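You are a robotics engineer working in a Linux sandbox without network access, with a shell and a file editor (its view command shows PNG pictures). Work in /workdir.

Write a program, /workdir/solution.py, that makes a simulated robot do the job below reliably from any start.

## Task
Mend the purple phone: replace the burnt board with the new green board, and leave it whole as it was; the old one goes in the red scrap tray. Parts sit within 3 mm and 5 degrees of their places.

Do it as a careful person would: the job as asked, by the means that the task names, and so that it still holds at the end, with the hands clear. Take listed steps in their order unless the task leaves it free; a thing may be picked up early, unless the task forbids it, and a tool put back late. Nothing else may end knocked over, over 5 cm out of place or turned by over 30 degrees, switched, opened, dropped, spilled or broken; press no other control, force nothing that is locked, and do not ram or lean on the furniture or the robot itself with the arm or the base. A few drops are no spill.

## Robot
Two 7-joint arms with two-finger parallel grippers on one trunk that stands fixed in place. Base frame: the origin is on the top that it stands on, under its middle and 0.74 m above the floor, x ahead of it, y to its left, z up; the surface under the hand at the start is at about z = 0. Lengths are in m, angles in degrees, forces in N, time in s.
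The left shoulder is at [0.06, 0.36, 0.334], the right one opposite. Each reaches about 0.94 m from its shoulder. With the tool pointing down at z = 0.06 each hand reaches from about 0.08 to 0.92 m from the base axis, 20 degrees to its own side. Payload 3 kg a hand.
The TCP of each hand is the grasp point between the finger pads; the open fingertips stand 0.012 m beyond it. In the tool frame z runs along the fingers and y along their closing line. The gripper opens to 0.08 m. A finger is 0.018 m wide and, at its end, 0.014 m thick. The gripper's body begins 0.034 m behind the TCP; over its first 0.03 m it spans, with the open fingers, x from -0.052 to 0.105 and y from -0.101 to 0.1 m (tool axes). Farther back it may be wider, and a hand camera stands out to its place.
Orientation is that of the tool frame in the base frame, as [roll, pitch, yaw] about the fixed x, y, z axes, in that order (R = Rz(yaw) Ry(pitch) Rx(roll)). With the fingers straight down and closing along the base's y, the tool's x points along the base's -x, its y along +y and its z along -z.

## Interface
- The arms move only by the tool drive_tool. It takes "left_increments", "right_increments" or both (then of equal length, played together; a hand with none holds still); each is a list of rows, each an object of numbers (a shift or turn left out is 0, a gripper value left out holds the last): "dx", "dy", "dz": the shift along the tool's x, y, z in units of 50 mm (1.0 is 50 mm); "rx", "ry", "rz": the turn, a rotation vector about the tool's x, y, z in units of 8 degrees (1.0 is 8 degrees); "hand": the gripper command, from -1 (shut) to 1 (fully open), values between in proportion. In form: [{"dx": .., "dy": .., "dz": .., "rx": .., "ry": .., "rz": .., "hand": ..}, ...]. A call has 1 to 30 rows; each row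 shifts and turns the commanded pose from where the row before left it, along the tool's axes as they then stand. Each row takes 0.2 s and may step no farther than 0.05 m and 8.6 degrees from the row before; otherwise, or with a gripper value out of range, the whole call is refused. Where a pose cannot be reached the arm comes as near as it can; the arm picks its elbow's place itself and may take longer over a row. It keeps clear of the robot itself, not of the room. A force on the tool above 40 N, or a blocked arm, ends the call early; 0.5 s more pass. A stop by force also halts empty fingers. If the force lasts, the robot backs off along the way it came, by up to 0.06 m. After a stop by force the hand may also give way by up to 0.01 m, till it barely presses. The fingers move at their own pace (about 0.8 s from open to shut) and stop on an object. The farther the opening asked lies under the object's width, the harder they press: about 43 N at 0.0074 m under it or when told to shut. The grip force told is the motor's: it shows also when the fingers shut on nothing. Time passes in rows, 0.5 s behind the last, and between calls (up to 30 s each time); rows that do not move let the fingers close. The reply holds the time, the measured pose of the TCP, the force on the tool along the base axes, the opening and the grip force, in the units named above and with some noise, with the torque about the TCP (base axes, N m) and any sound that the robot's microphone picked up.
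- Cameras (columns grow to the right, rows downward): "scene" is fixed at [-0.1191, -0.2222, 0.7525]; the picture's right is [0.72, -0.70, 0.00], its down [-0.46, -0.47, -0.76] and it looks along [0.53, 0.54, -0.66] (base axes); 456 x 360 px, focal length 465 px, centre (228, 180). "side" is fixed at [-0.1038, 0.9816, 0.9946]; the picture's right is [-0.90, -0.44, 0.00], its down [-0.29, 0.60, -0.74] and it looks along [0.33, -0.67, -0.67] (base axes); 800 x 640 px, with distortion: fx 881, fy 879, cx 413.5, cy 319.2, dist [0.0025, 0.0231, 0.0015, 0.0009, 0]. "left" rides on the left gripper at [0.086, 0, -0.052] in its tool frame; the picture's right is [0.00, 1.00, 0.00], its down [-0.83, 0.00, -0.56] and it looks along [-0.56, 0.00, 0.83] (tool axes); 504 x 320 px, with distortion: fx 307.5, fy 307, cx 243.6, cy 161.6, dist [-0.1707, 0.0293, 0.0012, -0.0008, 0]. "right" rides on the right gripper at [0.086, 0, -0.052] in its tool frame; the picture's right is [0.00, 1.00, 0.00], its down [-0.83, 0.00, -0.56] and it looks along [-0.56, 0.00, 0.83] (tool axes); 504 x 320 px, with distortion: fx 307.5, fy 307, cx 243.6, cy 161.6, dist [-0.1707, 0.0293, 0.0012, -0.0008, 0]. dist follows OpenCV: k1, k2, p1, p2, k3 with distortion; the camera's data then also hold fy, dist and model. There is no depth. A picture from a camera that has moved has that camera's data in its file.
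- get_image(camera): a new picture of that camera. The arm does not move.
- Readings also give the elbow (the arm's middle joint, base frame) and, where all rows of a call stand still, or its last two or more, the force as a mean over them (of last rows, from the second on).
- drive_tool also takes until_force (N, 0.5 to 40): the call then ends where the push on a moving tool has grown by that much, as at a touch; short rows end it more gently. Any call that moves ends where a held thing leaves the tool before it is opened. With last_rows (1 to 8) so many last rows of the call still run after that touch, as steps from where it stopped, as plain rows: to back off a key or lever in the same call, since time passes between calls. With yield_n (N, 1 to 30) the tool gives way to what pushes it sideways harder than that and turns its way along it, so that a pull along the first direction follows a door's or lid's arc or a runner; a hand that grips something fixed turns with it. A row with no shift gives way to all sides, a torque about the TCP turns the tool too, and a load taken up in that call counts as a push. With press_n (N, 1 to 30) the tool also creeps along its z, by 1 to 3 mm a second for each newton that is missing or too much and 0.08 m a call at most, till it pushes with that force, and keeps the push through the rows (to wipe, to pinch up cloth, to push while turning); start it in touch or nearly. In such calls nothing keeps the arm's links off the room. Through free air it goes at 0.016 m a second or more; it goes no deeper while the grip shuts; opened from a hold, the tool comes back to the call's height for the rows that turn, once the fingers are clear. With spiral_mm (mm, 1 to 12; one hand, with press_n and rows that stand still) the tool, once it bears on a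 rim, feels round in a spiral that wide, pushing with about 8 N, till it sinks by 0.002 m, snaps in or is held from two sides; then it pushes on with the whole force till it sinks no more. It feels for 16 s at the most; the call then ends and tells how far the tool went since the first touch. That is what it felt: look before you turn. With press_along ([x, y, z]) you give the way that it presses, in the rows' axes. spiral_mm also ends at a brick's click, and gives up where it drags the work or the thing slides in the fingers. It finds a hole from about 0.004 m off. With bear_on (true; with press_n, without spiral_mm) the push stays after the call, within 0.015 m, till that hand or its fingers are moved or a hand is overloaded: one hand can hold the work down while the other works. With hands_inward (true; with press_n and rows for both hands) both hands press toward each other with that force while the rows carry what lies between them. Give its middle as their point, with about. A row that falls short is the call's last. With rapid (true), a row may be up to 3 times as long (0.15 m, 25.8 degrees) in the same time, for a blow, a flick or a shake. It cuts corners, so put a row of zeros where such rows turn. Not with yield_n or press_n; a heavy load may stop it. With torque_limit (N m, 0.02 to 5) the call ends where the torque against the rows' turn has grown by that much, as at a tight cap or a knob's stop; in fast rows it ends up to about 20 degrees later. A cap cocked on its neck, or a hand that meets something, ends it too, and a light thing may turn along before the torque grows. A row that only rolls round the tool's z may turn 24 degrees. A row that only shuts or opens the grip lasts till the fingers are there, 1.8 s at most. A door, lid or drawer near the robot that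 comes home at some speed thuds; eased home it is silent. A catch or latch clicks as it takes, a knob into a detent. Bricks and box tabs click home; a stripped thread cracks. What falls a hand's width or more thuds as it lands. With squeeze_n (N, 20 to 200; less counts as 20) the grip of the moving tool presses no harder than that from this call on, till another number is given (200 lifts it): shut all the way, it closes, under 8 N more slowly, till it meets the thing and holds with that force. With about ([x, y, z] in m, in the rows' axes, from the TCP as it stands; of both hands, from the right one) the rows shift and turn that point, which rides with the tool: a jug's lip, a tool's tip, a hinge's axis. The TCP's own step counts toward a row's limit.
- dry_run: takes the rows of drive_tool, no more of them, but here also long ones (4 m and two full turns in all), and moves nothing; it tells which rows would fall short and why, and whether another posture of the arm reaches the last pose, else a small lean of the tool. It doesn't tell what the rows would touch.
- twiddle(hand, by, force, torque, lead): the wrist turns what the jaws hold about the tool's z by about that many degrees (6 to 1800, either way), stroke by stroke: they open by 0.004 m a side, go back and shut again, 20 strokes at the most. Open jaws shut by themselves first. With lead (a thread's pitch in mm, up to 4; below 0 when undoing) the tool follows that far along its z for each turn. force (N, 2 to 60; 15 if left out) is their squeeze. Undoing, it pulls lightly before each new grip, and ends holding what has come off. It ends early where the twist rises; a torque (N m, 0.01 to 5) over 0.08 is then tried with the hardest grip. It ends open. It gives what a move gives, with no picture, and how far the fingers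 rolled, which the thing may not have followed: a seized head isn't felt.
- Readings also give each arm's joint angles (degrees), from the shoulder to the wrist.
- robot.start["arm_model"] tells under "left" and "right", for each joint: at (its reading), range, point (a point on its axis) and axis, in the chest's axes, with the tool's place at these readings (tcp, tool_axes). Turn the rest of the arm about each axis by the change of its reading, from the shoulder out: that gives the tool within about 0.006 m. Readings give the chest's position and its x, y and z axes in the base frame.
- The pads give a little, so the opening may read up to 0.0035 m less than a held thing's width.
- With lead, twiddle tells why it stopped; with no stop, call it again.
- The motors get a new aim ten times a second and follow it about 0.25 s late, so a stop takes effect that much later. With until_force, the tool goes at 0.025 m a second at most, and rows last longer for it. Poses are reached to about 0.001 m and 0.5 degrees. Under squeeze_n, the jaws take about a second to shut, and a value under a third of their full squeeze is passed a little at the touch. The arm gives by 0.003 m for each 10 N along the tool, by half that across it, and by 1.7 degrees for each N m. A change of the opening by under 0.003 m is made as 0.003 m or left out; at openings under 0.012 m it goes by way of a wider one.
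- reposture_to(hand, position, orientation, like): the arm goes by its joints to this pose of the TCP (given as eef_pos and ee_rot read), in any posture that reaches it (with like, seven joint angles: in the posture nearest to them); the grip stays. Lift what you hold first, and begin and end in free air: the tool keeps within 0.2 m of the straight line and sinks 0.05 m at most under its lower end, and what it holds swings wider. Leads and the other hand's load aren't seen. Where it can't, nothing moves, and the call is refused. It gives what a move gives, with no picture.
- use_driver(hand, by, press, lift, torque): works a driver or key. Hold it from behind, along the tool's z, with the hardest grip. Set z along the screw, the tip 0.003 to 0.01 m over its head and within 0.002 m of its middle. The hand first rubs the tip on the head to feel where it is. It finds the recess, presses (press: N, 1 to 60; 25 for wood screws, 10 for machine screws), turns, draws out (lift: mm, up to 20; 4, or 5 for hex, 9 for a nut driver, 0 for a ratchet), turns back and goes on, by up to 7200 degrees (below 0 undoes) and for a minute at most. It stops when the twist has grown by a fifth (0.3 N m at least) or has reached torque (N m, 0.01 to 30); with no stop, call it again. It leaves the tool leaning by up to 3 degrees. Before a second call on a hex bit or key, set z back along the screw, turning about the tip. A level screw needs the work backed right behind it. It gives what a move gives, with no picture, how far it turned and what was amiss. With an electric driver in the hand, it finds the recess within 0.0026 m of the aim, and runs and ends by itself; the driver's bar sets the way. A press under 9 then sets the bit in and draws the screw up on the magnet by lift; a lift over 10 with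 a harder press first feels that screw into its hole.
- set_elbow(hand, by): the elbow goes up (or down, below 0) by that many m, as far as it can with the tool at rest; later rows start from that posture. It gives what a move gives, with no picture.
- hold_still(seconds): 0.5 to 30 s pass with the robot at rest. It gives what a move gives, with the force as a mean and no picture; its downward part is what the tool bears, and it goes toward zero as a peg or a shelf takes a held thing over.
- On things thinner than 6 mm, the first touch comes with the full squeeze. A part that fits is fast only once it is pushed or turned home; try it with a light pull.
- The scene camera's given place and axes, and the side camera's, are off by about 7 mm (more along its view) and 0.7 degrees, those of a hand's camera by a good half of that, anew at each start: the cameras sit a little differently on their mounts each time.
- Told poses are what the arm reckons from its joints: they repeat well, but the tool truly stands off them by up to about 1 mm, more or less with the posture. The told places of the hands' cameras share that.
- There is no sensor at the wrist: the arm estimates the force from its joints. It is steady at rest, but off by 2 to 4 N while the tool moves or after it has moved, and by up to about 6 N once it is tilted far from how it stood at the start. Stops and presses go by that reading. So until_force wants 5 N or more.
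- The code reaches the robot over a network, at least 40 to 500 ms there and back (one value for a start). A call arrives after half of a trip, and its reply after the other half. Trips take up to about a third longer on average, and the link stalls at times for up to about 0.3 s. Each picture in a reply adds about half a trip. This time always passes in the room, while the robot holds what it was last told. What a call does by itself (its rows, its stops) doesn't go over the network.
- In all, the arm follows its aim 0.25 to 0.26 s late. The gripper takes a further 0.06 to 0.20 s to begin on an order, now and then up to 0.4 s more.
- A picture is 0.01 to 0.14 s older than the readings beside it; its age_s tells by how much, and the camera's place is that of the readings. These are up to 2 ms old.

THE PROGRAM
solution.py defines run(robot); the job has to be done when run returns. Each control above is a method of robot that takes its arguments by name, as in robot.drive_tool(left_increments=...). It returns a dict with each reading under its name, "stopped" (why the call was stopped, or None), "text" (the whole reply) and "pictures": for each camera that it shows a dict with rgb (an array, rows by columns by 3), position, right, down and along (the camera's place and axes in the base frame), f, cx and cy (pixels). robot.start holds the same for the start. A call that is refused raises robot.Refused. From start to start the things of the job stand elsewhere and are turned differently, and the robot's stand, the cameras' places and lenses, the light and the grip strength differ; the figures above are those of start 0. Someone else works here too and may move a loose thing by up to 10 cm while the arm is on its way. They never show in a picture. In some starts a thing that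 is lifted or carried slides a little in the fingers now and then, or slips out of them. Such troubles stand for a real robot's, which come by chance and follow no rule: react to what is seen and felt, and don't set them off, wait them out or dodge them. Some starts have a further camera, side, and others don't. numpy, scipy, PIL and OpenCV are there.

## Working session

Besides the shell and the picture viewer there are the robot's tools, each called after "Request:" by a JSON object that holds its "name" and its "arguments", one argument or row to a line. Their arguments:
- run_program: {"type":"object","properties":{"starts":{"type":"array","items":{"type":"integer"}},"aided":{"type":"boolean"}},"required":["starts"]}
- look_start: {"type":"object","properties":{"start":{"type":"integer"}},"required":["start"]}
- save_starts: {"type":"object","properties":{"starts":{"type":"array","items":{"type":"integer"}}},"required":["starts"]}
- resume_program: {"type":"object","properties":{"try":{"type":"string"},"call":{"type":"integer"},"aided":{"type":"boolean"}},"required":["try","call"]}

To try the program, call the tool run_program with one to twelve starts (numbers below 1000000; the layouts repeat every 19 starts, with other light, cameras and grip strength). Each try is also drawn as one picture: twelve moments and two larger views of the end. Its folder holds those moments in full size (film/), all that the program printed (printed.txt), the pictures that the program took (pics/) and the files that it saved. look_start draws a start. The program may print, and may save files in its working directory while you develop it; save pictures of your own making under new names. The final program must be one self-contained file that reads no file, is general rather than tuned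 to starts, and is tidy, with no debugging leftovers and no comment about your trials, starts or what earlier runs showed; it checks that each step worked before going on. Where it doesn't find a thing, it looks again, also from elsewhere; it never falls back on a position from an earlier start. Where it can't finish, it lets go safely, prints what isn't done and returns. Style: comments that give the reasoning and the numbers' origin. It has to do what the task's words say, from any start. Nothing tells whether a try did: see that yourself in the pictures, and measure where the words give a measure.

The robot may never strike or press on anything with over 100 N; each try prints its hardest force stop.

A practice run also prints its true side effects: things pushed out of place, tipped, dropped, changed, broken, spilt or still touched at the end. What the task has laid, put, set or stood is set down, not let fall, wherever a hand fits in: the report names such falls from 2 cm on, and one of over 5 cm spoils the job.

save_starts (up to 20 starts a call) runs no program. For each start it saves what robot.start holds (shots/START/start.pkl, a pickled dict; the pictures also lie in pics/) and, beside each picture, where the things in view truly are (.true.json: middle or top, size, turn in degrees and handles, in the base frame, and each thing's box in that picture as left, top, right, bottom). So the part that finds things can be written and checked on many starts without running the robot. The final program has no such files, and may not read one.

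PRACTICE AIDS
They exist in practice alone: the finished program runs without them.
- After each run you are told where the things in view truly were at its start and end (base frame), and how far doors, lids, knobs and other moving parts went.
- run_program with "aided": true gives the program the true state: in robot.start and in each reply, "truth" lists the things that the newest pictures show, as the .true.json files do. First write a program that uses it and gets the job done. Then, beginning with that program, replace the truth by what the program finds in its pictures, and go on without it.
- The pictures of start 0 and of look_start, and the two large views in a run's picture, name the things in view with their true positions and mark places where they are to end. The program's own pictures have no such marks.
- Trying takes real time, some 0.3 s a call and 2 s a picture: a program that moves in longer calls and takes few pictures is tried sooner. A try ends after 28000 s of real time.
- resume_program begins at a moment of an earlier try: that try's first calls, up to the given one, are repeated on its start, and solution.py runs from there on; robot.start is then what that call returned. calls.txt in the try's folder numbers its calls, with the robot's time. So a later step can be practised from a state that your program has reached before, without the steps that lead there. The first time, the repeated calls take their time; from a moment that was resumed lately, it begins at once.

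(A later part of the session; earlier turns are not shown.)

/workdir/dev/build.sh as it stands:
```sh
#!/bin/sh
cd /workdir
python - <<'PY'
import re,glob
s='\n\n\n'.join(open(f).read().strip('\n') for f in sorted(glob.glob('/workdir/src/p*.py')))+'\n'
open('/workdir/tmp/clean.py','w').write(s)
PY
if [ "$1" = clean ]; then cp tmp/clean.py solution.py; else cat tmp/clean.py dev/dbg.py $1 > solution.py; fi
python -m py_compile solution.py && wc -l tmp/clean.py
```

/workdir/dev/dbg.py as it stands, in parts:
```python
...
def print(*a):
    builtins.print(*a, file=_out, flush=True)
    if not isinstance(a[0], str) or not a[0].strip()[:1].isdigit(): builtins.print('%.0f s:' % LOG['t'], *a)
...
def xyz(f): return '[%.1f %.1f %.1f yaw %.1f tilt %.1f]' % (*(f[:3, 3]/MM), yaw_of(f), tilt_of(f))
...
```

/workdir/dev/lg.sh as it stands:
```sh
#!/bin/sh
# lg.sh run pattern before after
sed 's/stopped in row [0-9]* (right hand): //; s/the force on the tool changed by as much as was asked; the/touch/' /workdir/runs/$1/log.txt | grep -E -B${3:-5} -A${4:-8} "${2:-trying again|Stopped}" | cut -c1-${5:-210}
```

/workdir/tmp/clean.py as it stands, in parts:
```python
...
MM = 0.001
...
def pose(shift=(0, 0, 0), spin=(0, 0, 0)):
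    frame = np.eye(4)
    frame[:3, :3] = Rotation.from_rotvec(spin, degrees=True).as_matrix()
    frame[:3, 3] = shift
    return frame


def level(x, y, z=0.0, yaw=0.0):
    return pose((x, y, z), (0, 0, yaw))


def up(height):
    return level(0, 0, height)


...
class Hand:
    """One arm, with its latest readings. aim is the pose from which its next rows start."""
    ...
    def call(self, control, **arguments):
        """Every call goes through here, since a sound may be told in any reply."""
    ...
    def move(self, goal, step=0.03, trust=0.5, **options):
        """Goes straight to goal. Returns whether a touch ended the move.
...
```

```bash
cd /workdir && dev/lg.sh 018_start108 "passed its limit" 14 22 250
```

```text
 141.5 TAKE new board
 144.4   #33 take/approach see new board 1.00 [201.7 172.1 13.2 yaw -20.1 tilt 0.0] d [-0.1  1.1 -0.1 -0.   0.   0.2] T ([0.209, 0.169, 0.016], -20.0, 0)
 148.4   #34 take/approach see new board 0.99 [201.9 172.7 13.0 yaw -20.3 tilt 0.0] d [ 0.   0.6 -0.2  0.   0.  -0.2] T ([0.209, 0.169, 0.016], -20.0, 0)
 151.3   #35 take see new board 1.00 [203.3 171.6 42.9 yaw -20.3 tilt 0.2] d [ 1.2 -0.  -0.7 -0.   0.1 -0.1] T ([0.209, 0.169, 0.046], -20.0, 0)
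 151.3     gap 44.9 hold [-1.2  0.   0.7  0.  -0.1  0.1] F [ 0.6 -0.5 -1.7]
 151.3 INSERT new board
 153.0   #36 insert/carry see new board 0.93 [272.9 50.1 42.8 yaw 0.2 tilt 0.2] d [-1.3 -0.  -0.7  0.   0.2 -0. ] T ([0.28, 0.05, 0.046], 0.0, 0)
 153.0   #36 insert/carry see phone 1.00 [324.9 49.2 -0.3 yaw 0.3 tilt 0.0] d [-0.5 -0.9 -0.   0.  -0.   0.1] T ([0.329, 0.05, 0.019], 0.0, 0)
 154.9   #37 insert see new board 0.92 [274.2 49.3 39.2 yaw 0.7 tilt 0.3] d [ 0.   0.  -0.  -0.   0.1  0.1] T ([0.281, 0.049, 0.042], 1.0, 0)
 154.9   #37 insert see phone 1.00 [324.7 49.7 -0.5 yaw 0.4 tilt 0.0] d [-0.2  0.5 -0.2 -0.  -0.   0.1] T ([0.329, 0.05, 0.019], 0.0, 0)
 157.2     stop: touch  [273.6 49.3 48.4 yaw 0.7 tilt 0.1] F [-2.4  1.2 -1.4] gap 0.0449
 157.2     release at [273.6 49.3 48.4 yaw 0.7 tilt 0.1] part-seat [-0.1 -0.2  3.6 -0.1  0.3  0.3] hold [-0.1 -0.   1.3  0.   0.4 -0. ]
 160.4   #38 insert/press_home see phone 1.00 [324.8 49.7 -0.5 yaw 0.3 tilt 0.0] d [ 0.1 -0.   0.   0.  -0.  -0. ] T ([0.329, 0.05, 0.019], 0.0, 0)
 160.4   #38 insert/press_home see new board 0.92 [275.4 49.1 30.6 yaw -0.1 tilt 0.0] d [ 1.6 -0.3  0.1 -0.   0.  -0.4] T ([0.28, 0.049, 0.035], 0.0, 0)
 164.3     stop: the force on the tool passed its limit at 40 N (the reading [274.7 49.9 50.2 yaw 0.7 tilt 0.3] F [0.9 0.7 2.9] gap 0.0001
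new board: the force on the tool passed its limit at 40 N (the readings are from after the stop); the commanded pose is now the measured one; trying again
 166.2 TAKE new board
 168.4   #39 take/approach see new board 0.89 [277.5 49.1 30.7 yaw -1.9 tilt 0.0] d [ 2.1 -0.   0.1  0.  -0.  -1.8] T ([0.281, 0.049, 0.035], -2.0, 0)
 171.7   #40 take/approach see new board 0.95 [275.6 49.7 30.8 yaw -1.6 tilt 0.0] d [-1.9  0.5  0.1 -0.   0.   0.2] T ([0.281, 0.049, 0.035], -2.0, 0)
 176.2   #41 take see new board 0.95 [274.4 49.2 44.7 yaw -1.8 tilt 0.1] d [-3.  -0.   1.1  0.   0.  -0. ] T ([0.28, 0.049, 0.048], -2.0, 0)
 176.2     gap 45.3 hold [ 3.   0.  -1.1 -0.  -0.   0. ] F [ 0.6  1.9 -3. ]
 176.2 INSERT new board
 176.2 LAY_ASIDE new board
 178.2   #42 insert/lay_aside/carry see new board 0.97 [285.2 -146.3 43.1 yaw -0.3 tilt 0.2] d [ 0.2  0.  -0.1 -0.   0.2 -0.1] T ([0.291, -0.146, 0.047], 0.0, 0)
 182.5     stop: touch  [288.7 -145.4 12.2 yaw 0.3 tilt 0.0] F [1.  1.8 0.1] gap 0.0451
 182.5     release at [288.7 -145.4 12.2 yaw 0.3 tilt 0.0] part-seat [  10.9 -194.9  -30.2   -0.     0.2   -0.1] hold [ 2.8  0.  -1.   0.   0.2  0.1]
 186.2   #43 insert/lay_aside/set_down see new board 0.99 [285.4 -145.0 -0.5 yaw 0.3 tilt 0.0] d [-0.6  0.5  0.  -0.  -0.  -0.1] T ([0.292, -0.145, 0.003], 1.0, 0)
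new board: it has to be gripped anew; trying again
 187.2 TAKE new board
 188.8   #44 take/approach see new board 0.99 [285.0 -145.1 -0.6 yaw 0.2 tilt 0.0] d [-0.4 -0.1 -0.1 -0.   0.  -0.1] T ([0.292, -0.145, 0.003], 1.0, 0)
 193.7   #45 take/approach see new board 0.96 [285.0 -145.2 -0.6 yaw 0.4 tilt 0.0] d [ 0.  -0.1 -0.1  0.   0.   0.2] T ([0.292, -0.145, 0.003], 1.0, 0)
 196.3   #46 take see new board 0.99 [285.7 -145.3 43.5 yaw 0.2 tilt 0.1] d [ 0.7  0.  -0.   0.   0.1 -0.1] T ([0.292, -0.146, 0.047], 0.0, 0)
 196.3     gap 45.1 hold [-0.7 -0.   0.  -0.  -0.1  0.1] F [ 2.   1.3 -3.5]
 196.3 INSERT new board
 198.4   #47 insert/carry see new board 0.99 [273.8 50.4 43.0 yaw 0.2 tilt 0.1] d [-0.3 -0.   0.2  0.   0.1  0. ] T ([0.28, 0.05, 0.047], 0.0, 0)
 198.4   #47 insert/carry see phone 1.00 [324.8 50.5 -0.5 yaw 0.3 tilt 0.0] d [ 0.   0.8 -0.  -0.  -0.  -0. ] T ([0.329, 0.05, 0.019], 0.0, 0)
 200.2   #48 insert see new board 0.99 [274.4 50.3 39.3 yaw 0.2 tilt 0.4] d [-0.1 -0.   0.1  0.   0.  -0. ] T ([0.281, 0.05, 0.043], 0.0, 0)
 200.2   #48 insert see phone 1.00 [324.9 49.6 -0.5 yaw 0.3 tilt 0.0] d [ 0.1 -0.9  0.  -0.  -0.  -0.1] T ([0.329, 0.05, 0.019], 0.0, 0)
```

```bash
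cd /workdir && dev/lg.sh 018_start101 "trying again" 8 10 230
```

```text
 111.9   #26 lay_aside/carry see speaker 0.96 [348.0 -145.0 43.9 yaw 0.5 tilt 0.1] d [ 0.1 -0.  -0.1  0.  -0.  -0.1] T ([0.348, -0.144, 0.047], 1.0, 0)
 116.3     stop: touch  [345.5 -145.1 12.2 yaw 0.6 tilt 0.1] F [0.8 1.6 1.4] gap 0.0473
 116.3     release at [345.5 -145.1 12.2 yaw 0.6 tilt 0.1] part-seat [  64.  -194.7  -32.1   -0.1    0.1    0.2] hold [-5.9 -0.1 -0.7 -0.  -0.   0.1]
 120.6   #27 lay_aside/set_down see speaker 1.00 [347.2 -145.1 -0.5 yaw 0.8 tilt 0.0] d [ 0.3  0.4  0.  -0.  -0.   0.5] T ([0.347, -0.144, 0.002], 1.0, 0)
 120.6 TAKE burnt board
 123.6   #28 take/approach see phone 1.00 [325.3 48.8 -0.4 yaw -0.0 tilt 0.0] d [-0.6 -0.6  0.   0.   0.  -0.3] T ([0.329, 0.05, 0.019], 0.0, 0)
 126.9   #29 take/approach see phone 1.00 [325.3 49.1 -0.5 yaw -0.1 tilt 0.0] d [ 0.   0.3 -0.2  0.  -0.  -0. ] T ([0.329, 0.05, 0.019], 0.0, 0)
 131.6     release at [275.2 48.9 51.6 yaw 0.0 tilt 0.2] part-seat [ 0.9 -0.3  8.1 -0.2  0.1  0.1] hold [0. 0. 0. 0. 0. 0.]
burnt board: it did not come off; trying again
 136.5 TAKE burnt board
 139.2   #30 take/approach see burnt board 0.63 [265.4 48.2 38.6 yaw -0.6 tilt 0.2] d [-9.8 -0.7 -0.  -0.   0.  -0.6] T ([0.28, 0.049, 0.034], 0.0, 0)
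 139.2   #30 take/approach search burnt board 0.85 [271.1 48.6 33.4 yaw 0.1 tilt 0.0] d [ 5.6  0.4 -5.2  0.2 -0.1  0.7] T ([0.28, 0.049, 0.034], 0.0, 0)
 143.7   #31 take/approach see burnt board 0.83 [269.8 48.5 33.2 yaw 0.1 tilt 0.0] d [-1.2 -0.  -0.2 -0.   0.   0.1] T ([0.28, 0.049, 0.034], 0.0, 0)
burnt board: the arm fell short; trying again
 146.8 SCRAP burnt board
 148.9     heard: pop -> open 5
 149.7   #32 scrap/carry see burnt board 0.70 [373.1 204.8 41.3 yaw 0.4 tilt 6.1] d [ 1.3 -0.1 -3.2 -0.3  6.1  0.2] T ([0.38, 0.205, 0.043], 0.0, 6)
 149.7   #32 scrap/carry see scrap tray 0.94 [381.6 204.4 -0.4 yaw -0.1 tilt 0.0] d [ 2.2  0.2 -0.1 -0.   0.  -0. ] T ([0.38, 0.205, 0.01], 0.0, 0)
 154.1     stop: touch  [371.4 205.5 20.2 yaw -0.4 tilt 6.0] F [-0.5 -0.6  0.8] gap 0.0449
 154.1     release at [371.4 205.5 20.2 yaw -0.4 tilt 6.0] part-seat [ 99.9 156.5 -26.3   0.2   0.1  -0.2] hold [-2.7 -0.   3.2  0.3  6.1 -0.2]
 156.7   #33 scrap/set_down see burnt board 0.89 [375.4 204.7 3.6 yaw -0.5 tilt 0.0] d [ 0.7  0.3  0.  -0.   0.  -0.4] T ([0.382, 0.205, 0.007], 0.0, 0)
 156.7 TAKE new board
 159.3   #34 take/approach see new board 1.00 [285.2 258.0 13.1 yaw -13.6 tilt 0.0] d [ 0.6  0.6 -0.  -0.  -0.  -0.4] T ([0.292, 0.257, 0.016], -13.0, 0)
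 163.4   #35 take/approach see new board 0.97 [285.2 257.9 12.9 yaw -13.5 tilt 0.0] d [ 0.  -0.1 -0.2 -0.   0.   0.1] T ([0.292, 0.257, 0.016], -13.0, 0)
```

```bash
cd /workdir && awk '$2>120 && $2<150' runs/018_start101/calls.txt; grep -h -E "press " runs/01[78]*/log.txt | cut -c1-200 | head -70
```

```text
100 120.6 s drive_tool
101 120.7 s get_image
102 120.8 s dry_run
103 121.6 s drive_tool
104 123.6 s drive_tool
105 123.7 s get_image
106 124.9 s drive_tool
107 125.9 s drive_tool
108 126.9 s drive_tool
109 126.9 s get_image
110 128.2 s drive_tool
111 131.6 s drive_tool
112 133.5 s drive_tool
113 134.5 s drive_tool
114 135.5 s drive_tool
115 136.5 s drive_tool
116 136.7 s dry_run
117 137.7 s drive_tool
118 138.4 s drive_tool
119 139.2 s drive_tool
120 139.3 s get_image
121 141.7 s drive_tool
122 142.7 s drive_tool
123 143.7 s drive_tool
124 143.8 s get_image
125 145.1 s drive_tool
126 146.1 s drive_tool
127 146.8 s drive_tool
128 146.9 s dry_run
129 148.9 s drive_tool
130 149.7 s drive_tool
131 149.8 s get_image
 214.5     press 24 from z 46.6 -0.4:[0, -1, 1] -0.5:[0, -2, 4] -0.4:[-2, -1, 6] -0.4:[0, -2, 8] -0.4:[-1, -1, 11] -0.6:[-2, -2, 15] -0.7:[-1, -2, 17] -1.7:[-1, -3, 18] -1.7:[1, 3, 4] -1.7:[3, 3, 2]
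 261.3     press 24 from z 46.9 -0.1:[0, 0, 2] -0.2:[0, -1, 4] -0.3:[0, 0, 6] -0.5:[-2, -1, 10] -0.7:[-2, -2, 13] -0.8:[0, -1, 14] -0.8:[-2, 0, 17] -0.8:[-1, -4, 20] -0.8:[-3, -2, 22] -0.8:[-2, -1, 23
 278.3     press 30 from z 49.5 -0.1:[0, -1, 3] -0.1:[0, -2, 5] -0.1:[1, 0, 7] -0.2:[0, -1, 10] 0.0:[0, 3, 3] 0.0:[0, 2, 2]
 324.1     press 24 from z 48.0 0.0:[0, 0, 0] -0.9:[1, 0, 1] -1.1:[-1, -2, 4] -1.2:[-1, 0, 8] -1.2:[-1, -3, 11] -1.2:[-2, -2, 13] -1.3:[-1, -1, 14] -1.3:[-2, -2, 17] -1.4:[-1, -1, 18] -2.5:[-3, -4, 22
 356.7     press 24 from z 45.8 -0.1:[0, 0, 2] -0.2:[-1, -1, 4] -1.3:[-2, -2, 5] -1.3:[-2, 2, 2]
 392.6     press 24 from z 46.7 0.0:[0, 0, 2] -0.1:[0, -1, 4] -0.3:[-1, -2, 6] -0.4:[-1, -1, 10] -0.5:[-1, -3, 13] -1.8:[-2, -3, 14] -1.8:[0, 2, 3] -1.7:[1, 3, 2]
 242.4     press 24 from z 46.0 0.0:[0, 0, 2] -0.1:[-1, -1, 5] -0.1:[0, 0, 6] -0.2:[0, -2, 11] -0.1:[-1, -3, 14] -0.2:[-3, -3, 16] -0.3:[-1, -2, 17] -0.8:[-1, -3, 18] -1.4:[-1, -1, 20] -1.4:[3, 5, 6] 
 271.2     press 24 from z 46.4 -0.1:[0, 0, 1] -0.2:[0, -1, 3] -1.0:[-2, -1, 5] -1.0:[-1, -1, 8] -1.0:[0, -3, 10] -1.1:[-2, -3, 12] -1.1:[0, -3, 17] -1.1:[0, 3, 4] -0.7:[0, 2, 2]
 292.5     press 30 from z 48.9 -0.1:[0, 0, 2] -0.1:[-1, -2, 4] -0.1:[-2, -4, 10] -0.1:[-3, -1, 11] -0.1:[-1, -3, 13] -0.1:[0, -1, 14] -0.2:[-1, -2, 17] -0.2:[-1, -3, 19] -0.2:[-2, -1, 23] -0.2:[-1, -
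 321.4     press 24 from z 47.1 -0.1:[0, 0, 1] -0.2:[-1, -1, 4] -0.3:[-1, -2, 6] -0.3:[0, 0, 8] -0.6:[-1, -1, 10] -0.7:[-1, -2, 12] -1.8:[-2, -4, 16] -1.8:[3, 5, 2]
 347.8     press 24 from z 46.3 -0.2:[1, 0, 1] -0.4:[1, 0, 2] -0.8:[2, 0, 4] -1.5:[0, -3, 7] -1.4:[-1, 0, 4] -1.4:[-1, 1, 2]
 378.1     press 24 from z 44.3 0.0:[0, 0, 2] -0.1:[0, -1, 4] -0.1:[0, 0, 6] -0.1:[-1, -2, 11] -0.1:[-1, -3, 13] -0.1:[0, -1, 14] -0.1:[-1, -2, 17] -0.2:[-2, -3, 19] -1.0:[-2, -4, 23] -0.9:[2, 5, 4] -
 251.0     press 24 from z 46.5 -0.1:[0, 0, 2] -0.1:[0, 0, 4] -0.2:[0, 0, 6] -1.5:[0, 1, 8] -1.5:[0, 0, 5] -1.5:[3, 1, 0]
 298.5     press 24 from z 46.9 -0.2:[0, 0, 1] -0.4:[0, 1, 4] -1.0:[-1, 0, 4] -1.0:[-2, 0, 8] -1.1:[0, -2, 11] -1.1:[-1, -4, 14] -1.1:[-2, -1, 15] -1.1:[-1, -4, 20] -1.1:[-4, -3, 23] -1.1:[-1, -3, 25]
 356.6     press 24 from z 46.3 0.2:[-1, 0, 2] 0.1:[-1, 0, 4] 0.0:[1, 0, 6] -0.3:[-2, 0, 8] -0.8:[-1, -2, 10] -0.9:[-2, -1, 13] -0.9:[-1, -3, 16] -1.0:[0, -3, 20] -1.9:[-1, -3, 21] -1.9:[1, 4, 4] -1.9
 392.8     press 24 from z 45.7 -0.1:[0, 0, 2] -0.3:[0, 1, 4] -1.4:[-2, -2, 7] -1.4:[-1, 1, 1]
 434.6     press 24 from z 44.5 0.0:[0, 0, 2] -0.1:[0, 0, 4] -0.1:[0, 0, 6] -0.1:[-1, -1, 11] -0.2:[-2, -2, 14] -1.0:[-2, -1, 14] -1.0:[0, 1, 4] -1.0:[0, 1, 4] -1.0:[1, 3, 2]
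 178.2     press 24 from z 45.7 -0.3:[-1, -1, 3] -0.4:[-1, -1, 4] -0.4:[0, 0, 6] -0.5:[-1, -1, 10] -0.6:[-2, -3, 14] -1.6:[-2, -4, 15] -1.6:[-2, 2, 3]
 201.4     press 24 from z 48.1 -0.1:[0, 0, 1] -1.2:[-1, 0, 2]
 233.0     press 24 from z 45.6 -0.1:[0, -1, 3] -0.1:[-1, -2, 5] -0.1:[0, -1, 7] -0.1:[0, -2, 10] -0.2:[-2, -4, 14] -0.2:[-2, -3, 17] -0.3:[-2, -4, 19] -0.3:[-1, -2, 21] -0.4:[-2, -3, 23] -1.1:[0, -2,
 260.4     press 24 from z 45.2 -0.1:[0, -1, 2] -0.1:[0, -1, 5] -0.2:[0, 0, 7] -0.3:[0, -2, 12] -1.4:[-3, -2, 13] -1.3:[0, 2, 5]
 288.2     press 24 from z 44.5 0.0:[0, 0, 2] -0.1:[-3, 0, 4] -0.1:[-2, -2, 7] -0.2:[-1, -2, 12] -0.3:[-2, -3, 14] -0.3:[-2, 0, 15] -1.1:[-2, -3, 16] -1.0:[1, 2, 5]
 195.5     press 24 from z 46.2 -0.1:[2, 0, 2] -0.2:[0, -1, 5] -0.2:[-2, 0, 9] -0.3:[0, -1, 11] -1.4:[-1, -2, 14] -1.4:[1, 0, 6]
 224.6     press 24 from z 46.6 -0.1:[0, 0, 1] -0.2:[-2, 1, 3] -0.3:[0, 1, 6] -0.8:[-1, -2, 9] -0.8:[-2, -3, 12] -0.7:[0, 2, 14] -0.6:[1, 4, 4]
 234.5     press 30 from z 49.4 
 266.9     press 24 from z 46.1 0.0:[1, 0, 2] 0.0:[0, -1, 5] -0.1:[-1, 0, 7] -0.2:[0, -3, 12] -0.2:[-1, -2, 14] -0.2:[-2, -2, 17] -0.3:[0, -2, 19] -1.2:[-2, -3, 19] -1.2:[2, 2, 8] -1.2:[0, 2, 4]
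 295.6     press 24 from z 45.7 -0.1:[0, 0, 1] -0.2:[-1, 1, 4] -0.2:[0, -1, 7] -0.3:[0, -1, 11] -1.1:[0, -1, 11] -1.1:[-1, 0, 7]
 327.6     press 24 from z 45.3 -0.1:[2, 1, 2] -0.2:[-1, -2, 5] -0.3:[0, -2, 7] -0.4:[-2, -2, 12] -0.3:[-2, -2, 14] -0.4:[-1, -2, 16] -1.5:[1, -4, 18] -1.5:[3, 1, 8] -1.5:[4, 3, 2]
 245.2     press 24 from z 45.7 -0.1:[0, 0, 2] -0.2:[-1, -1, 6] -0.2:[0, -1, 8] -0.3:[-1, -1, 13] -0.4:[-1, -2, 16] -1.4:[-1, -4, 17] -1.4:[2, 2, 5]
 284.8     press 24 from z 46.8 -0.2:[0, -1, 3] -0.2:[-1, 0, 5] -0.3:[-1, -2, 8] -1.0:[-2, -1, 10] -1.0:[-2, 1, 13] -1.0:[-2, -2, 16] -1.1:[-2, 0, 20] -1.1:[-1, -3, 24] -1.1:[-3, -2, 26] -1.0:[1, 3, 7
 296.6     press 30 from z 49.4 
 333.8     press 24 from z 46.0 -0.1:[0, -1, 3] -0.2:[-1, -2, 5] -0.2:[-2, -3, 8] -0.3:[-1, -1, 12] -0.3:[-1, -2, 14] -0.4:[-2, -3, 17] -1.5:[-1, -3, 19] -1.5:[1, 2, 5]
 386.5     press 24 from z 45.0 -0.2:[0, 0, 2] -0.4:[0, -1, 5] -1.3:[-3, 0, 5]
 421.5     press 24 from z 44.8 -0.2:[0, -1, 3] -0.2:[-1, -2, 6] -0.3:[-2, -3, 9] -0.3:[-1, -1, 12] -0.4:[-1, -1, 15] -1.3:[-3, -2, 16] -1.2:[1, 3, 4]
 189.8     press 24 from z 46.1 0.0:[0, -1, 2] -0.1:[0, -1, 4] -0.1:[-1, -2, 7] -0.2:[-2, 0, 9] -0.3:[-1, -3, 14] -1.4:[-2, -1, 17] -1.4:[1, 4, 5]
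 221.4     press 24 from z 46.6 0.0:[0, 0, 1] -0.3:[0, -1, 5] -0.3:[1, 0, 5] -0.4:[0, -2, 10] -0.4:[-3, 0, 13] -0.4:[0, 1, 5]
 234.9     press 30 from z 50.8 -0.1:[1, 0, 0] -1.1:[0, -1, 3]
 270.3     press 24 from z 46.5 -0.1:[0, 0, 2] -0.1:[-1, -2, 5] -0.2:[0, 0, 7] -0.2:[-1, -2, 12] -0.3:[-2, -3, 15] -0.3:[-1, -2, 16] -0.4:[-2, -1, 18] -1.3:[-3, -4, 18] -1.3:[1, 1, 7]
 308.4     press 30 from z 52.2 -0.1:[0, 0, 1] -0.2:[0, -1, 4] -0.4:[0, -1, 9] -1.4:[0, -2, 9] -1.4:[-1, -2, 4]
 340.1     press 24 from z 44.5 0.0:[1, 2, 2] -0.1:[-1, 0, 5] -0.1:[-2, -1, 7] -0.2:[-2, -1, 12] -1.2:[2, -2, 11] -1.2:[3, -1, 6]
 208.5     press 24 from z 45.0 0.0:[0, 0, 3] -0.1:[-1, -2, 5] -0.1:[-1, -3, 8] -0.2:[0, -2, 12] -0.3:[0, -2, 15] -1.3:[-1, -4, 16] -1.3:[2, 2, 4]
 238.6     press 24 from z 46.8 -0.1:[0, -1, 2] -0.2:[-1, -1, 5] -0.2:[-1, -2, 8] -0.3:[-2, -1, 10] -0.9:[-1, -1, 13] -0.9:[-1, -2, 16] -0.9:[-2, -4, 21] -0.9:[-2, -2, 23] -0.9:[0, -2, 25] -0.7:[0, 3,
 246.7     press 30 from z 49.6 
 276.9     press 24 from z 47.7 -0.7:[1, -1, 0] -1.5:[2, -2, 0] -1.6:[-1, -1, 2] -1.7:[0, -2, 7] -1.7:[-1, -3, 10] -1.7:[-1, -1, 11] -1.8:[-2, -2, 14] -1.8:[-2, -3, 16] -1.9:[-1, -3, 18] -2.9:[-4, -2,
 303.2     press 24 from z 45.2 -0.1:[0, 0, 2] -0.2:[-1, -1, 6] -0.2:[-1, -2, 8] -0.3:[-2, -2, 13] -0.4:[-1, -2, 15] -1.1:[-1, -4, 16] -1.1:[2, 2, 5]
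 332.1     press 24 from z 44.1 -0.2:[0, -1, 3] -0.2:[-1, -1, 5] -0.2:[1, -2, 8] -0.3:[-2, -2, 13] -0.3:[-1, -2, 15] -0.4:[-2, -3, 17] -0.4:[-2, -2, 19] -1.2:[0, -2, 19] -1.1:[1, 2, 8] -1.1:[2, 4, 4]
 207.2     press 24 from z 45.7 -0.1:[-3, -1, 2] -0.1:[-2, -2, 4] -0.2:[-2, -1, 6] -0.3:[0, -1, 8] -1.2:[-2, -3, 10] -1.2:[-1, -1, 6]
 247.8     press 24 from z 46.9 0.0:[0, 0, 3] -0.1:[-1, -1, 5] -0.1:[-1, 0, 7] -1.0:[-1, 1, 8] -1.0:[0, -3, 11] -1.0:[0, -1, 13] -1.0:[-1, -2, 16] -1.0:[-2, -3, 21] -1.0:[-3, -1, 23] -1.0:[-3, -2, 26]
 265.2     press 30 from z 50.7 -0.1:[0, 0, 1] -0.1:[0, -1, 4] -0.4:[1, -1, 8] -1.3:[-2, -2, 8] -1.3:[0, 1, 3]
 304.1     press 24 from z 46.9 -0.1:[0, 0, 2] -0.2:[-1, -1, 4] -0.2:[-2, -2, 7] -0.3:[0, 0, 10] -0.4:[-3, -1, 14] -0.4:[-1, -2, 16] -0.5:[-1, -3, 18] -1.3:[-2, -4, 19] -1.3:[1, 0, 6]
 344.3     press 24 from z 46.1 -0.1:[0, -1, 3] -0.2:[-2, -2, 6] -0.2:[-2, 0, 8] -0.3:[0, -1, 13] -0.4:[-3, -3, 16] -1.0:[-2, -4, 16] -1.0:[1, 2, 4]
 381.4     press 24 from z 44.5 -0.1:[0, 0, 2] -0.1:[-1, -1, 4] -0.2:[-1, 0, 6] -0.2:[-3, -1, 11] -0.3:[0, -2, 13] -0.4:[-1, -3, 16] -1.5:[-2, -3, 16] -1.5:[1, 2, 4]
 185.2     press 24 from z 45.7 0.0:[0, 0, 2] -0.1:[0, 0, 4] -0.2:[0, -1, 6] -0.2:[-1, 0, 8] -1.2:[0, -4, 9] -1.2:[0, 0, 5]
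 223.5     press 24 from z 46.8 0.0:[0, 0, 2] -0.1:[-1, -1, 4] -0.2:[-1, -2, 7] -0.9:[-1, -2, 10] -1.0:[0, -3, 12] -1.0:[-1, -4, 14] -1.0:[-3, -3, 17] -1.0:[-2, -2, 21] -1.0:[-1, -1, 22] -1.0:[-1, -2,
 239.4     press 30 from z 48.9 -0.1:[0, -1, 2] -0.1:[-1, -2, 5] -0.1:[0, 0, 6] -0.1:[0, -1, 11] 0.2:[1, 4, 5]
 273.8     press 24 from z 46.2 -0.1:[0, 0, 2] -0.2:[-1, -2, 4] -0.2:[0, 0, 6] -0.2:[0, -1, 9] -0.3:[0, -4, 13] -0.4:[-2, -3, 15] -0.5:[-1, -2, 17] -1.4:[-2, -3, 18] -1.4:[1, 2, 6]
 304.4     press 24 from z 45.9 -0.1:[0, -1, 2] -0.3:[-1, -2, 4] -0.3:[0, -1, 6] -0.4:[-2, -1, 11] -1.4:[-2, -4, 12] -1.4:[-1, 1, 3]
 336.5     press 24 from z 44.4 -0.1:[-1, 0, 3] -0.1:[0, 0, 5] -0.1:[-1, -1, 8] -0.2:[-1, -2, 12] -0.3:[-1, -2, 15] -0.3:[-2, -4, 17] -1.3:[0, -3, 18] -1.3:[3, 4, 6]
```

```bash
cd /workdir && cat dev/e12.py; ls dev; cat shots/0/*/000_scene.true.json 2>/dev/null | head -c 3000; ls shots shots/0 shots/0/* | head -50
```

```text
def rowto(A, p, R):
    spin = Rotation.from_matrix(A.aim_R.T @ R).as_rotvec(degrees=True)
    return dict(zip(('dx','dy','dz','rx','ry','rz'), map(float, np.r_[A.aim_R.T @ (np.array(p)-A.aim)/0.05, spin/8])))
def run(robot):
    L = Hand(robot, 'left'); A = Hand(robot, 'right')
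    L.move([L.p[0], L.p[1], 0.36]); L.move([0.33, 0.66, 0.36]); L.say('left away')
    A.move([A.p[0], A.p[1], 0.34])
    r = robot.reposture_to(hand='right', position=[0.33, 0.10, 0.30], orientation=[180, 0, 180], like=[50, 0, 10, 120, 0, 55, 65])
    A.note(r); A.aim, A.aim_R = A.p, A.R
    A.move([0.30, 0.10, 0.07]); print(A.reply['right_joint angles'])
    def test(x, y, z, R):
        t = robot.dry_run(right_increments=[rowto(A, [x, y, z], R)])['text']
        if 'short' not in t: return ' ok '
        k = 'B' if "robot's body" in t else 'A' if 'other arm' in t else 'J'
        import re
        return k + '%3d' % (1000*float(re.search(r'short by ([0-9.]+)', t).group(1)))
    for base in (0, 150):
        if base:
            A.move([0.30, 0.10, 0.09], down(90)); A.move([0.30, 0.10, 0.09], down(150)); A.say('turned'); print(A.reply['text'])
        yaws = (-60, -30, 0, 30, 60) if not base else (90, 120, 150, 180, 210)
        for pitch in ((0, 15, 25) if not base else (0, -15)):
            print('pitch', pitch, 'yaws', yaws)
            for x, y in [(0.159, 0.218), (0.14, 0.16), (0.17, 0.26), (0.20, 0.28), (0.22, 0.32), (0.26, 0.36), (0.15, 0.05), (0.15, -0.05), (0.2, -0.1), (0.24, -0.14), (0.28, -0.2), (0.33, -0.25)]:
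                print('  ', x, y, [test(x, y, 0.026 if y > 0 else 0.013, down(yaw, pitch)) for yaw in yaws])
base.py
build.sh
data.py
dbg.py
e1.py
e10.py
e11.py
e12.py
e13.py
e2.py
e3.py
e4.py
e5.py
e6.py
e7.py
e8.py
e9.py
lg.sh
lib.py
mont.py
mounts.py
off.py
see.py
show.py
tune.py
vis.py
zoom.py
{"time_s": 0.0, "things": [{"name": "new green board", "centre": [0.239, 0.234, 0.016], "size": [0.046, 0.032, 0.006], "yaw": -79.0, "tilt": 0, "foot_top_z": [0.013, 0.019], "box": [182, 262, 207, 280]}, {"name": "purple back cover", "centre": [0.325, 0.1, 0.035], "size": [0.058, 0.126, 0.01], "yaw": -90.0, "tilt": 0, "foot_top_z": [0.03, 0.04], "box": [244, 252, 311, 309]}, {"name": "scrap", "top": [0.38, 0.255, 0.004], "size": [0.104, 0.079], "yaw": -90.0}, {"name": "leaflet", "centre": [0.582, 0.171, 0.133], "size": [0.42, 0.193, 0.265], "yaw": -93.0, "tilt": 0, "foot_top_z": [0.0, 0.265], "box": [236, 59, 456, 287]}, {"name": "red scrap tray", "centre": [0.38, 0.255, 0.01], "size": [0.11, 0.085, 0.02], "yaw": -90.0, "tilt": 0, "foot_top_z": [0.0, 0.02], "box": [209, 204, 270, 254]}, {"name": "clamped phone", "centre": [0.329, 0.1, 0.019], "size": [0.12, 0.178, 0.038], "yaw": -90.0, "tilt": 0, "foot_top_z": [0.0, 0.038], "box": [223, 245, 330, 338]}, {"name": "port board rest", "centre": [0.237, 0.234, 0.007], "size": [0.064, 0.052, 0.013], "yaw": -79.0, "tilt": 0, "foot_top_z": [0.0, 0.013], "box": [174, 258, 216, 291]}]}shots/0/start.pkl

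shots:
0
1
10
11
12
13
14
15
16
17
18
2
3
4
5
6
7
8
9

shots/0:
pics
start.pkl

shots/0/pics:
000_left.json
000_left.png
000_left.true.json
000_right.json
000_right.png
000_right.true.json
000_scene.json
000_scene.png
000_scene.true.json
000_side.json
000_side.png
000_side.true.json
```

```bash
cd /workdir && cat > dev/e14.py <<'EOF'

def run(robot):
    h = Hand(robot, 'right')
    builtins.print(xyz(h.tool), h.gap, h.force)
    for i in range(16):
        h.move(up(0.0015) @ h.aim, trust=0)
        r = h.call('hold_still', seconds=0.5)
        s = ''
        if i in (3, 7, 11, 15):
            r = h.call('get_image', camera='scene')
            s = [(t['name'][:8], t.get('centre'), t.get('tilt')) for t in r.get('truth', []) if 'burnt' in t['name'] or 'clamped' in t['name']]
            h.call('get_image', camera='right')
        builtins.print(i, xyz(h.tool), 'aim %.1f' % (h.aim[2,3]/MM), h.force, h.gap, 'open', h.open_catches, s)
    builtins.print(r['text'])
EOF
dev/build.sh dev/e14.py
```

```text
1092 tmp/clean.py
```

Request:
{"name": "resume_program", "arguments": {
  "try": "018_start101",
  "call": 110,
  "aided": true
}}

```text
start 101: the program ran to its end; ended at 159 s after 40 calls; force stops 0; side effects: ph burnt is still touched; picture: runs/019_start101/film.png
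truly, at the start (base frame, m): new green board middle [0.292, 0.257, 0.016], turned -103.0 degrees; purple back cover middle [0.325, 0.05, 0.035], turned -90.0 degrees; scrap top [0.38, 0.205, 0.004], turned -90.0 degrees; leaflet middle [0.581, 0.138, 0.133], turned -86.0 degrees; red scrap tray middle [0.38, 0.205, 0.01], turned -90.0 degrees; port board rest middle [0.29, 0.257, 0.007], turned -103.0 degrees; clamped phone middle [0.329, 0.05, 0.019], turned -90.0 degrees; green battery cell middle [0.362, -0.355, 0.013], turned -90.0 degrees
truly, at the end (base frame, m): new green board middle [0.292, 0.257, 0.016], turned -103.0 degrees; white speaker bar middle [0.347, -0.144, 0.002], turned -89.0 degrees; silver battery pack middle [0.41, -0.145, 0.003], turned -90.0 degrees; black aerial cover middle [0.286, -0.064, 0.004], turned -90.0 degrees; purple back cover middle [0.385, -0.065, 0.005], turned -90.0 degrees; burnt board middle [0.28, 0.049, 0.05], turned -90.0 degrees; scrap top [0.38, 0.205, 0.004], turned -90.0 degrees; clamped phone middle [0.326, 0.049, 0.029], turned -90.0 degrees; red scrap tray middle [0.38, 0.205, 0.01], turned -90.0 degrees; port board rest middle [0.29, 0.257, 0.007], turned -103.0 degrees; leaflet middle [0.581, 0.138, 0.133], turned -86.0 degrees; green battery cell middle [0.286, -0.355, 0.013], turned -90.0 degrees; green battery cell middle [0.248, -0.355, 0.013], turned -90.0 degrees; white cell rest middle [0.305, -0.355, 0.003], turned -90.0 degrees; green battery cell middle [0.324, -0.355, 0.013], turned -90.0 degrees; green battery cell middle [0.362, -0.355, 0.013], turned -90.0 degrees
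[274.0 48.9 44.2 yaw 0.1 tilt 0.2] 0.0449 [-0.6  0.3  3.5]
0 [274.0 48.9 44.2 yaw 0.1 tilt 0.2] aim 45.7 [-0.2  0.8  0.9] 0.0449 open 0 
1 [274.0 48.8 44.3 yaw 0.1 tilt 0.2] aim 47.2 [ 0.   1.7 -5.8] 0.0449 open 0 
2 [274.0 48.8 44.3 yaw -0.1 tilt 0.2] aim 48.7 [-0.4  1.7 -9.1] 0.0449 open 0 
3 [274.5 48.4 45.3 yaw -0.0 tilt 0.1] aim 50.2 [  0.8   1.  -12.7] 0.0449 open 0 [('burnt bo', [0.281, 0.049, 0.035], 0), ('clamped ', [0.329, 0.049, 0.02], 0)]
4 [274.4 48.2 46.3 yaw -0.0 tilt 0.1] aim 51.7 [  2.6   0.9 -14. ] 0.0449 open 0 
5 [274.7 48.0 47.8 yaw 0.1 tilt 0.1] aim 53.2 [  2.2   0.8 -13.8] 0.0449 open 0 
6 [275.1 48.6 49.1 yaw -0.0 tilt 0.1] aim 54.7 [  4.4   0.3 -14.4] 0.0449 open 0 
7 [274.9 48.6 50.9 yaw -0.1 tilt 0.1] aim 56.2 [  3.8  -0.1 -13.9] 0.0449 open 0 [('burnt bo', [0.281, 0.049, 0.04], 3), ('clamped ', [0.329, 0.049, 0.023], 3)]
8 [275.1 48.8 51.9 yaw -0.1 tilt 0.1] aim 57.7 [  4.4   0.  -13.7] 0.0449 open 0 
9 [275.1 49.1 53.6 yaw -0.1 tilt 0.1] aim 59.2 [  4.6   0.6 -13.8] 0.0449 open 0 
10 [274.8 48.6 55.3 yaw -0.1 tilt 0.1] aim 60.7 [  3.2   0.1 -14.2] 0.0449 open 0 
11 [274.8 48.8 57.0 yaw -0.1 tilt 0.1] aim 62.2 [  2.4   0.4 -12.9] 0.0449 open 0 [('burnt bo', [0.281, 0.049, 0.045], 5), ('clamped ', [0.328, 0.049, 0.026], 5)]
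12 [274.7 48.8 58.8 yaw -0.3 tilt 0.1] aim 63.7 [  3.7   0.  -14.2] 0.0449 open 0 
13 [275.4 48.8 59.6 yaw -0.2 tilt 0.1] aim 65.2 [  1.6  -0.2 -13.7] 0.0449 open 0 
14 [274.8 48.5 61.4 yaw -0.1 tilt 0.1] aim 66.7 [  1.5   0.7 -13.3] 0.0449 open 0 
15 [274.3 48.6 62.8 yaw -0.2 tilt 0.0] aim 68.2 [  2.4   0.1 -13.9] 0.0449 open 0 [('burnt bo', [0.28, 0.049, 0.05], 8), ('clamped ', [0.326, 0.049, 0.029], 8)]
taken
```

```bash
cd /workdir && cat > dev/e15.py <<'EOF'

def run(robot):
    h = Hand(robot, 'right')
    base = h.aim
    def rep(tag, pic=False):
        r = h.call('hold_still', seconds=0.5); s = ''
        tq = r['right_torque']
        if pic:
            r = h.call('get_image', camera='scene')
            s = [(t['name'][:8], t.get('centre'), t.get('yaw'), t.get('tilt')) for t in r.get('truth', []) if 'burnt' in t['name'] or 'clamped' in t['name']]
        builtins.print(tag, xyz(h.tool), h.force, tq, h.gap, 'open', h.open_catches, s)
        return h.open_catches
    pre = up(0.0045) @ base
    h.move(pre, step=0.001, trust=0); rep('pre')
    for name, axis in (('roll', (1, 0, 0)), ('pitch', (0, 1, 0)), ('twist', (0, 0, 1))):
        for a in (1, 2, 3, 0, -1, -2, -3, 0):
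            h.move(pre @ level(0, 0, 0.011) @ pose(spin=np.multiply(axis, a)) @ level(0, 0, -0.011), trust=0)
            if rep('%s %d' % (name, a), abs(a) == 3): return
EOF
dev/build.sh dev/e15.py
```

```text
1092 tmp/clean.py
```

Request:
{"name": "resume_program", "arguments": {
  "try": "018_start101",
  "call": 110,
  "aided": true
}}

```text
start 101: the program ran to its end; ended at 176 s after 56 calls; force stops 0; side effects: ph burnt is still touched; picture: runs/020_start101/film.png
truly, at the start (base frame, m): new green board middle [0.292, 0.257, 0.016], turned -103.0 degrees; purple back cover middle [0.325, 0.05, 0.035], turned -90.0 degrees; scrap top [0.38, 0.205, 0.004], turned -90.0 degrees; leaflet middle [0.581, 0.138, 0.133], turned -86.0 degrees; red scrap tray middle [0.38, 0.205, 0.01], turned -90.0 degrees; port board rest middle [0.29, 0.257, 0.007], turned -103.0 degrees; clamped phone middle [0.329, 0.05, 0.019], turned -90.0 degrees; green battery cell middle [0.362, -0.355, 0.013], turned -90.0 degrees
truly, at the end (base frame, m): new green board middle [0.292, 0.257, 0.016], turned -103.0 degrees; white speaker bar middle [0.347, -0.144, 0.002], turned -89.0 degrees; silver battery pack middle [0.41, -0.145, 0.003], turned -90.0 degrees; black aerial cover middle [0.286, -0.064, 0.004], turned -90.0 degrees; purple back cover middle [0.385, -0.065, 0.005], turned -90.0 degrees; burnt board middle [0.281, 0.049, 0.034], turned -90.0 degrees; scrap top [0.38, 0.205, 0.004], turned -90.0 degrees; clamped phone middle [0.329, 0.05, 0.019], turned -90.0 degrees; red scrap tray middle [0.38, 0.205, 0.01], turned -90.0 degrees; port board rest middle [0.29, 0.257, 0.007], turned -103.0 degrees; leaflet middle [0.581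, 0.138, 0.133], turned -86.0 degrees; green battery cell middle [0.248, -0.355, 0.013], turned -90.0 degrees; white cell rest middle [0.305, -0.355, 0.003], turned -90.0 degrees
0.329, 0.05, 0.019], -90.0, 0)]
roll 0 [274.0 48.8 45.6 yaw 0.2 tilt 0.8] [-0.7  3.1 -6.1] [-0.36, -0.03, -0.07] 0.0449 open 0 
roll -1 [274.1 48.6 46.2 yaw 0.1 tilt 0.6] [-0.6  2.1 -6. ] [-0.24, -0.09, -0.04] 0.0449 open 0 
roll -2 [274.1 48.5 46.4 yaw 0.3 tilt 1.4] [-0.4  3.  -6.4] [-0.49, -0.01, 0.06] 0.0449 open 0 
roll -3 [274.1 48.4 46.5 yaw 0.1 tilt 1.8] [-0.6  3.  -4. ] [-0.46, -0.03, 0.05] 0.0449 open 0 [('burnt bo', [0.281, 0.049, 0.034], -90.0, 0), ('clamped ', [0.329, 0.05, 0.019], -90.0, 0)]
roll 0 [274.1 48.7 46.6 yaw 0.2 tilt 0.7] [-0.4  0.3 -3.3] [0.37, 0.06, 0.05] 0.0449 open 0 
pitch 1 [274.3 48.7 46.6 yaw 0.1 tilt 1.1] [ 0.5 -0.6 -3.3] [0.45, 0.15, 0.04] 0.0449 open 0 
pitch 2 [274.4 48.8 46.6 yaw 0.2 tilt 1.9] [-0.1 -0.6 -3.2] [0.34, 0.07, 0.03] 0.0449 open 0 
pitch 3 [274.6 48.8 46.6 yaw 0.2 tilt 2.9] [ 0.  -0.2 -4.3] [0.27, 0.08, 0.0] 0.0449 open 0 [('burnt bo', [0.281, 0.049, 0.034], -90.0, 0), ('clamped ', [0.329, 0.05, 0.019], -90.0, 0)]
pitch 0 [274.4 49.0 46.4 yaw 0.1 tilt 0.3] [ 1.3  0.5 -3.6] [0.08, 0.09, -0.11] 0.0449 open 0 
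pitch -1 [274.2 49.0 46.4 yaw 0.1 tilt 0.7] [ 0.1  0.1 -2.9] [0.21, 0.09, -0.15] 0.0449 open 0 
pitch -2 [274.0 49.0 46.5 yaw 0.2 tilt 1.7] [ 1.2  1.1 -3.3] [0.1, 0.27, -0.02] 0.0449 open 0 
pitch -3 [273.9 49.0 46.9 yaw 0.1 tilt 2.8] [ 0.6  0.5 -4.2] [0.17, 0.07, 0.06] 0.0449 open 0 [('burnt bo', [0.281, 0.049, 0.034], -90.0, 0), ('clamped ', [0.329, 0.05, 0.019], -90.0, 0)]
pitch 0 [274.4 49.0 47.0 yaw 0.2 tilt 0.1] [-0.5 -0.2 -3.6] [0.29, 0.12, 0.03] 0.0449 open 0 
twist 1 [274.4 49.0 47.0 yaw -0.3 tilt 0.1] [ 0.7 -0.2 -3.7] [0.29, 0.14, 0.33] 0.0449 open 0 
twist 2 [274.2 49.0 47.0 yaw -1.1 tilt 0.1] [ 0.1 -0.4 -2.4] [0.27, 0.15, 0.49] 0.0449 open 0 
twist 3 [274.1 49.0 47.0 yaw -1.8 tilt 0.2] [ 0.7  0.8 -2.6] [0.19, 0.17, 0.61] 0.0449 open 0 [('burnt bo', [0.281, 0.049, 0.034], -91.0, 0), ('clamped ', [0.329, 0.05, 0.019], -90.0, 0)]
twist 0 [274.2 49.0 47.1 yaw -0.6 tilt 0.3] [ 0.2  1.5 -3. ] [-0.03, 0.11, -0.15] 0.0449 open 0 
twist -1 [274.2 49.0 47.1 yaw 0.0 tilt 0.3] [-1.4  1.  -3.2] [-0.04, -0.05, -0.37] 0.0449 open 0 
twist -2 [274.3 49.1 47.0 yaw 1.1 tilt 0.4] [-0.1  1.7 -4. ] [-0.01, 0.06, -0.49] 0.0449 open 0 
twist -3 [274.5 49.1 47.1 yaw 1.9 tilt 0.2] [-0.3  1.8 -3.6] [-0.01, 0.13, -0.67] 0.0449 open 0 [('burnt bo', [0.281, 0.049, 0.034], -89.0, 0), ('clamped ', [0.329, 0.05, 0.019], -90.0, 0)]
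twist 0 [274.5 49.1 47.1 yaw 0.5 tilt 0.1] [ 0.2  1.5 -2.8] [-0.02, 0.04, 0.32] 0.0449 open 0
```

```bash
cd /workdir && cat > dev/e15.py <<'EOF'

def run(robot):
    h = Hand(robot, 'right')
    base = h.aim
    def rep(tag, pic=False):
        r = h.call('hold_still', seconds=0.5); s = ''
        tq = r['right_torque']
        if pic:
            r = h.call('get_image', camera='scene')
            s = [(t['name'][:8], t.get('centre'), t.get('yaw'), t.get('tilt')) for t in r.get('truth', []) if 'burnt' in t['name'] or 'clamped' in t['name']]
        builtins.print(tag, xyz(h.tool), h.force, h.gap, 'open', h.open_catches, s)
        return h.open_catches
    pre = up(0.004) @ base
    h.move(pre, step=0.001, trust=0); rep('pre')
    for name, axis in (('x', (1, 0)), ('y', (0, 1))):
        for a in (-1, -2, -3, -4, 0, 1, 2, 3, 4, 0):
            h.move(level(*np.multiply(axis, a*MM)) @ pre, trust=0)
            if rep('%s %d' % (name, a), abs(a) == 4): return
EOF
dev/build.sh dev/e15.py
```

```text
1092 tmp/clean.py
```

Request:
{"name": "resume_program", "arguments": {
  "try": "018_start101",
  "call": 110,
  "aided": true
}}

```text
start 101: the program ran to its end; ended at 169 s after 46 calls; force stops 0; side effects: ph burnt is still touched; picture: runs/021_start101/film.png
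truly, at the start (base frame, m): new green board middle [0.292, 0.257, 0.016], turned -103.0 degrees; purple back cover middle [0.325, 0.05, 0.035], turned -90.0 degrees; scrap top [0.38, 0.205, 0.004], turned -90.0 degrees; leaflet middle [0.581, 0.138, 0.133], turned -86.0 degrees; red scrap tray middle [0.38, 0.205, 0.01], turned -90.0 degrees; port board rest middle [0.29, 0.257, 0.007], turned -103.0 degrees; clamped phone middle [0.329, 0.05, 0.019], turned -90.0 degrees; green battery cell middle [0.362, -0.355, 0.013], turned -90.0 degrees
truly, at the end (base frame, m): new green board middle [0.292, 0.257, 0.016], turned -103.0 degrees; white speaker bar middle [0.347, -0.144, 0.002], turned -89.0 degrees; silver battery pack middle [0.41, -0.145, 0.003], turned -90.0 degrees; black aerial cover middle [0.286, -0.064, 0.004], turned -90.0 degrees; purple back cover middle [0.385, -0.065, 0.005], turned -90.0 degrees; burnt board middle [0.281, 0.05, 0.034], turned -90.0 degrees; scrap top [0.38, 0.205, 0.004], turned -90.0 degrees; clamped phone middle [0.328, 0.05, 0.019], turned -90.0 degrees; red scrap tray middle [0.38, 0.205, 0.01], turned -90.0 degrees; port board rest middle [0.29, 0.257, 0.007], turned -103.0 degrees; leaflet middle [0.581, 0.138, 0.133], turned -86.0 degrees; green battery cell middle [0.248, -0.355, 0.013], turned -90.0 degrees; white cell rest middle [0.305, -0.355, 0.003], turned -90.0 degrees
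pre [273.9 48.9 44.3 yaw 0.3 tilt 0.2] [ 0.9  3.4 -7.9] 0.0449 open 0 
x -1 [273.8 48.9 44.3 yaw 0.4 tilt 0.2] [ 0.7  3.2 -7.7] 0.0449 open 0 
x -2 [273.6 48.6 44.4 yaw 0.3 tilt 0.1] [ 5.2  3.9 -8.2] 0.0449 open 0 
x -3 [273.3 48.6 44.4 yaw 0.2 tilt 0.2] [ 7.3  3.1 -8.4] 0.0449 open 0 
x -4 [272.3 47.6 44.4 yaw 0.2 tilt 0.3] [ 6.2  2.5 -8. ] 0.0449 open 0 [('burnt bo', [0.279, 0.048, 0.034], -90.0, 0), ('clamped ', [0.327, 0.049, 0.019], -89.0, 0)]
x 0 [272.4 47.6 44.5 yaw 0.1 tilt 0.2] [-3.5  0.5 -5.5] 0.0449 open 0 
x 1 [272.4 47.6 44.5 yaw 0.1 tilt 0.1] [-5.8  1.9 -5.7] 0.0449 open 0 
x 2 [272.5 47.5 44.5 yaw 0.2 tilt 0.2] [-9.1  1.  -4.8] 0.0449 open 0 
x 3 [273.2 47.8 44.7 yaw 0.3 tilt 0.3] [-8.7 -1.  -4.4] 0.0449 open 0 
x 4 [274.1 47.9 44.4 yaw 0.3 tilt 0.3] [-9.5  1.1 -5.5] 0.0449 open 0 [('burnt bo', [0.281, 0.048, 0.034], -90.0, 0), ('clamped ', [0.329, 0.049, 0.019], -89.0, 0)]
x 0 [274.1 47.9 44.5 yaw 0.5 tilt 0.1] [-1.9 -1.6 -7.9] 0.0449 open 0 
y -1 [274.0 48.1 44.6 yaw 0.5 tilt 0.2] [ 0.5  2.2 -9.6] 0.0449 open 0 
y -2 [273.9 47.8 44.6 yaw 0.5 tilt 0.2] [ -0.5   4.6 -10.4] 0.0449 open 0 
y -3 [273.8 47.7 44.7 yaw 0.6 tilt 0.4] [-2.7  5.7 -7.9] 0.0449 open 0 
y -4 [273.8 47.2 44.8 yaw 0.6 tilt 0.3] [-1.   6.6 -8.9] 0.0449 open 0 [('burnt bo', [0.281, 0.047, 0.034], -90.0, 0), ('clamped ', [0.329, 0.048, 0.019], -89.0, 0)]
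y 0 [273.8 47.5 44.8 yaw 0.5 tilt 0.1] [-4.  -2.9 -5.7] 0.0449 open 0 
y 1 [273.6 48.1 45.1 yaw 0.3 tilt 0.1] [-2.7 -3.8 -5.9] 0.0449 open 0 
y 2 [273.5 49.0 45.1 yaw 0.0 tilt 0.0] [-3.6 -5.5 -4.9] 0.0449 open 0 
y 3 [273.5 49.5 45.0 yaw -0.2 tilt 0.1] [-3.4 -4.8 -4.3] 0.0449 open 0 
y 4 [273.3 50.3 44.9 yaw -0.4 tilt 0.3] [-3.  -6.8 -4. ] 0.0449 open 0 [('burnt bo', [0.28, 0.051, 0.034], -90.0, 0), ('clamped ', [0.328, 0.05, 0.019], -91.0, 0)]
y 0 [273.4 49.4 44.8 yaw -0.1 tilt 0.1] [-2.6  1.8 -6.9] 0.0449 open 0
```

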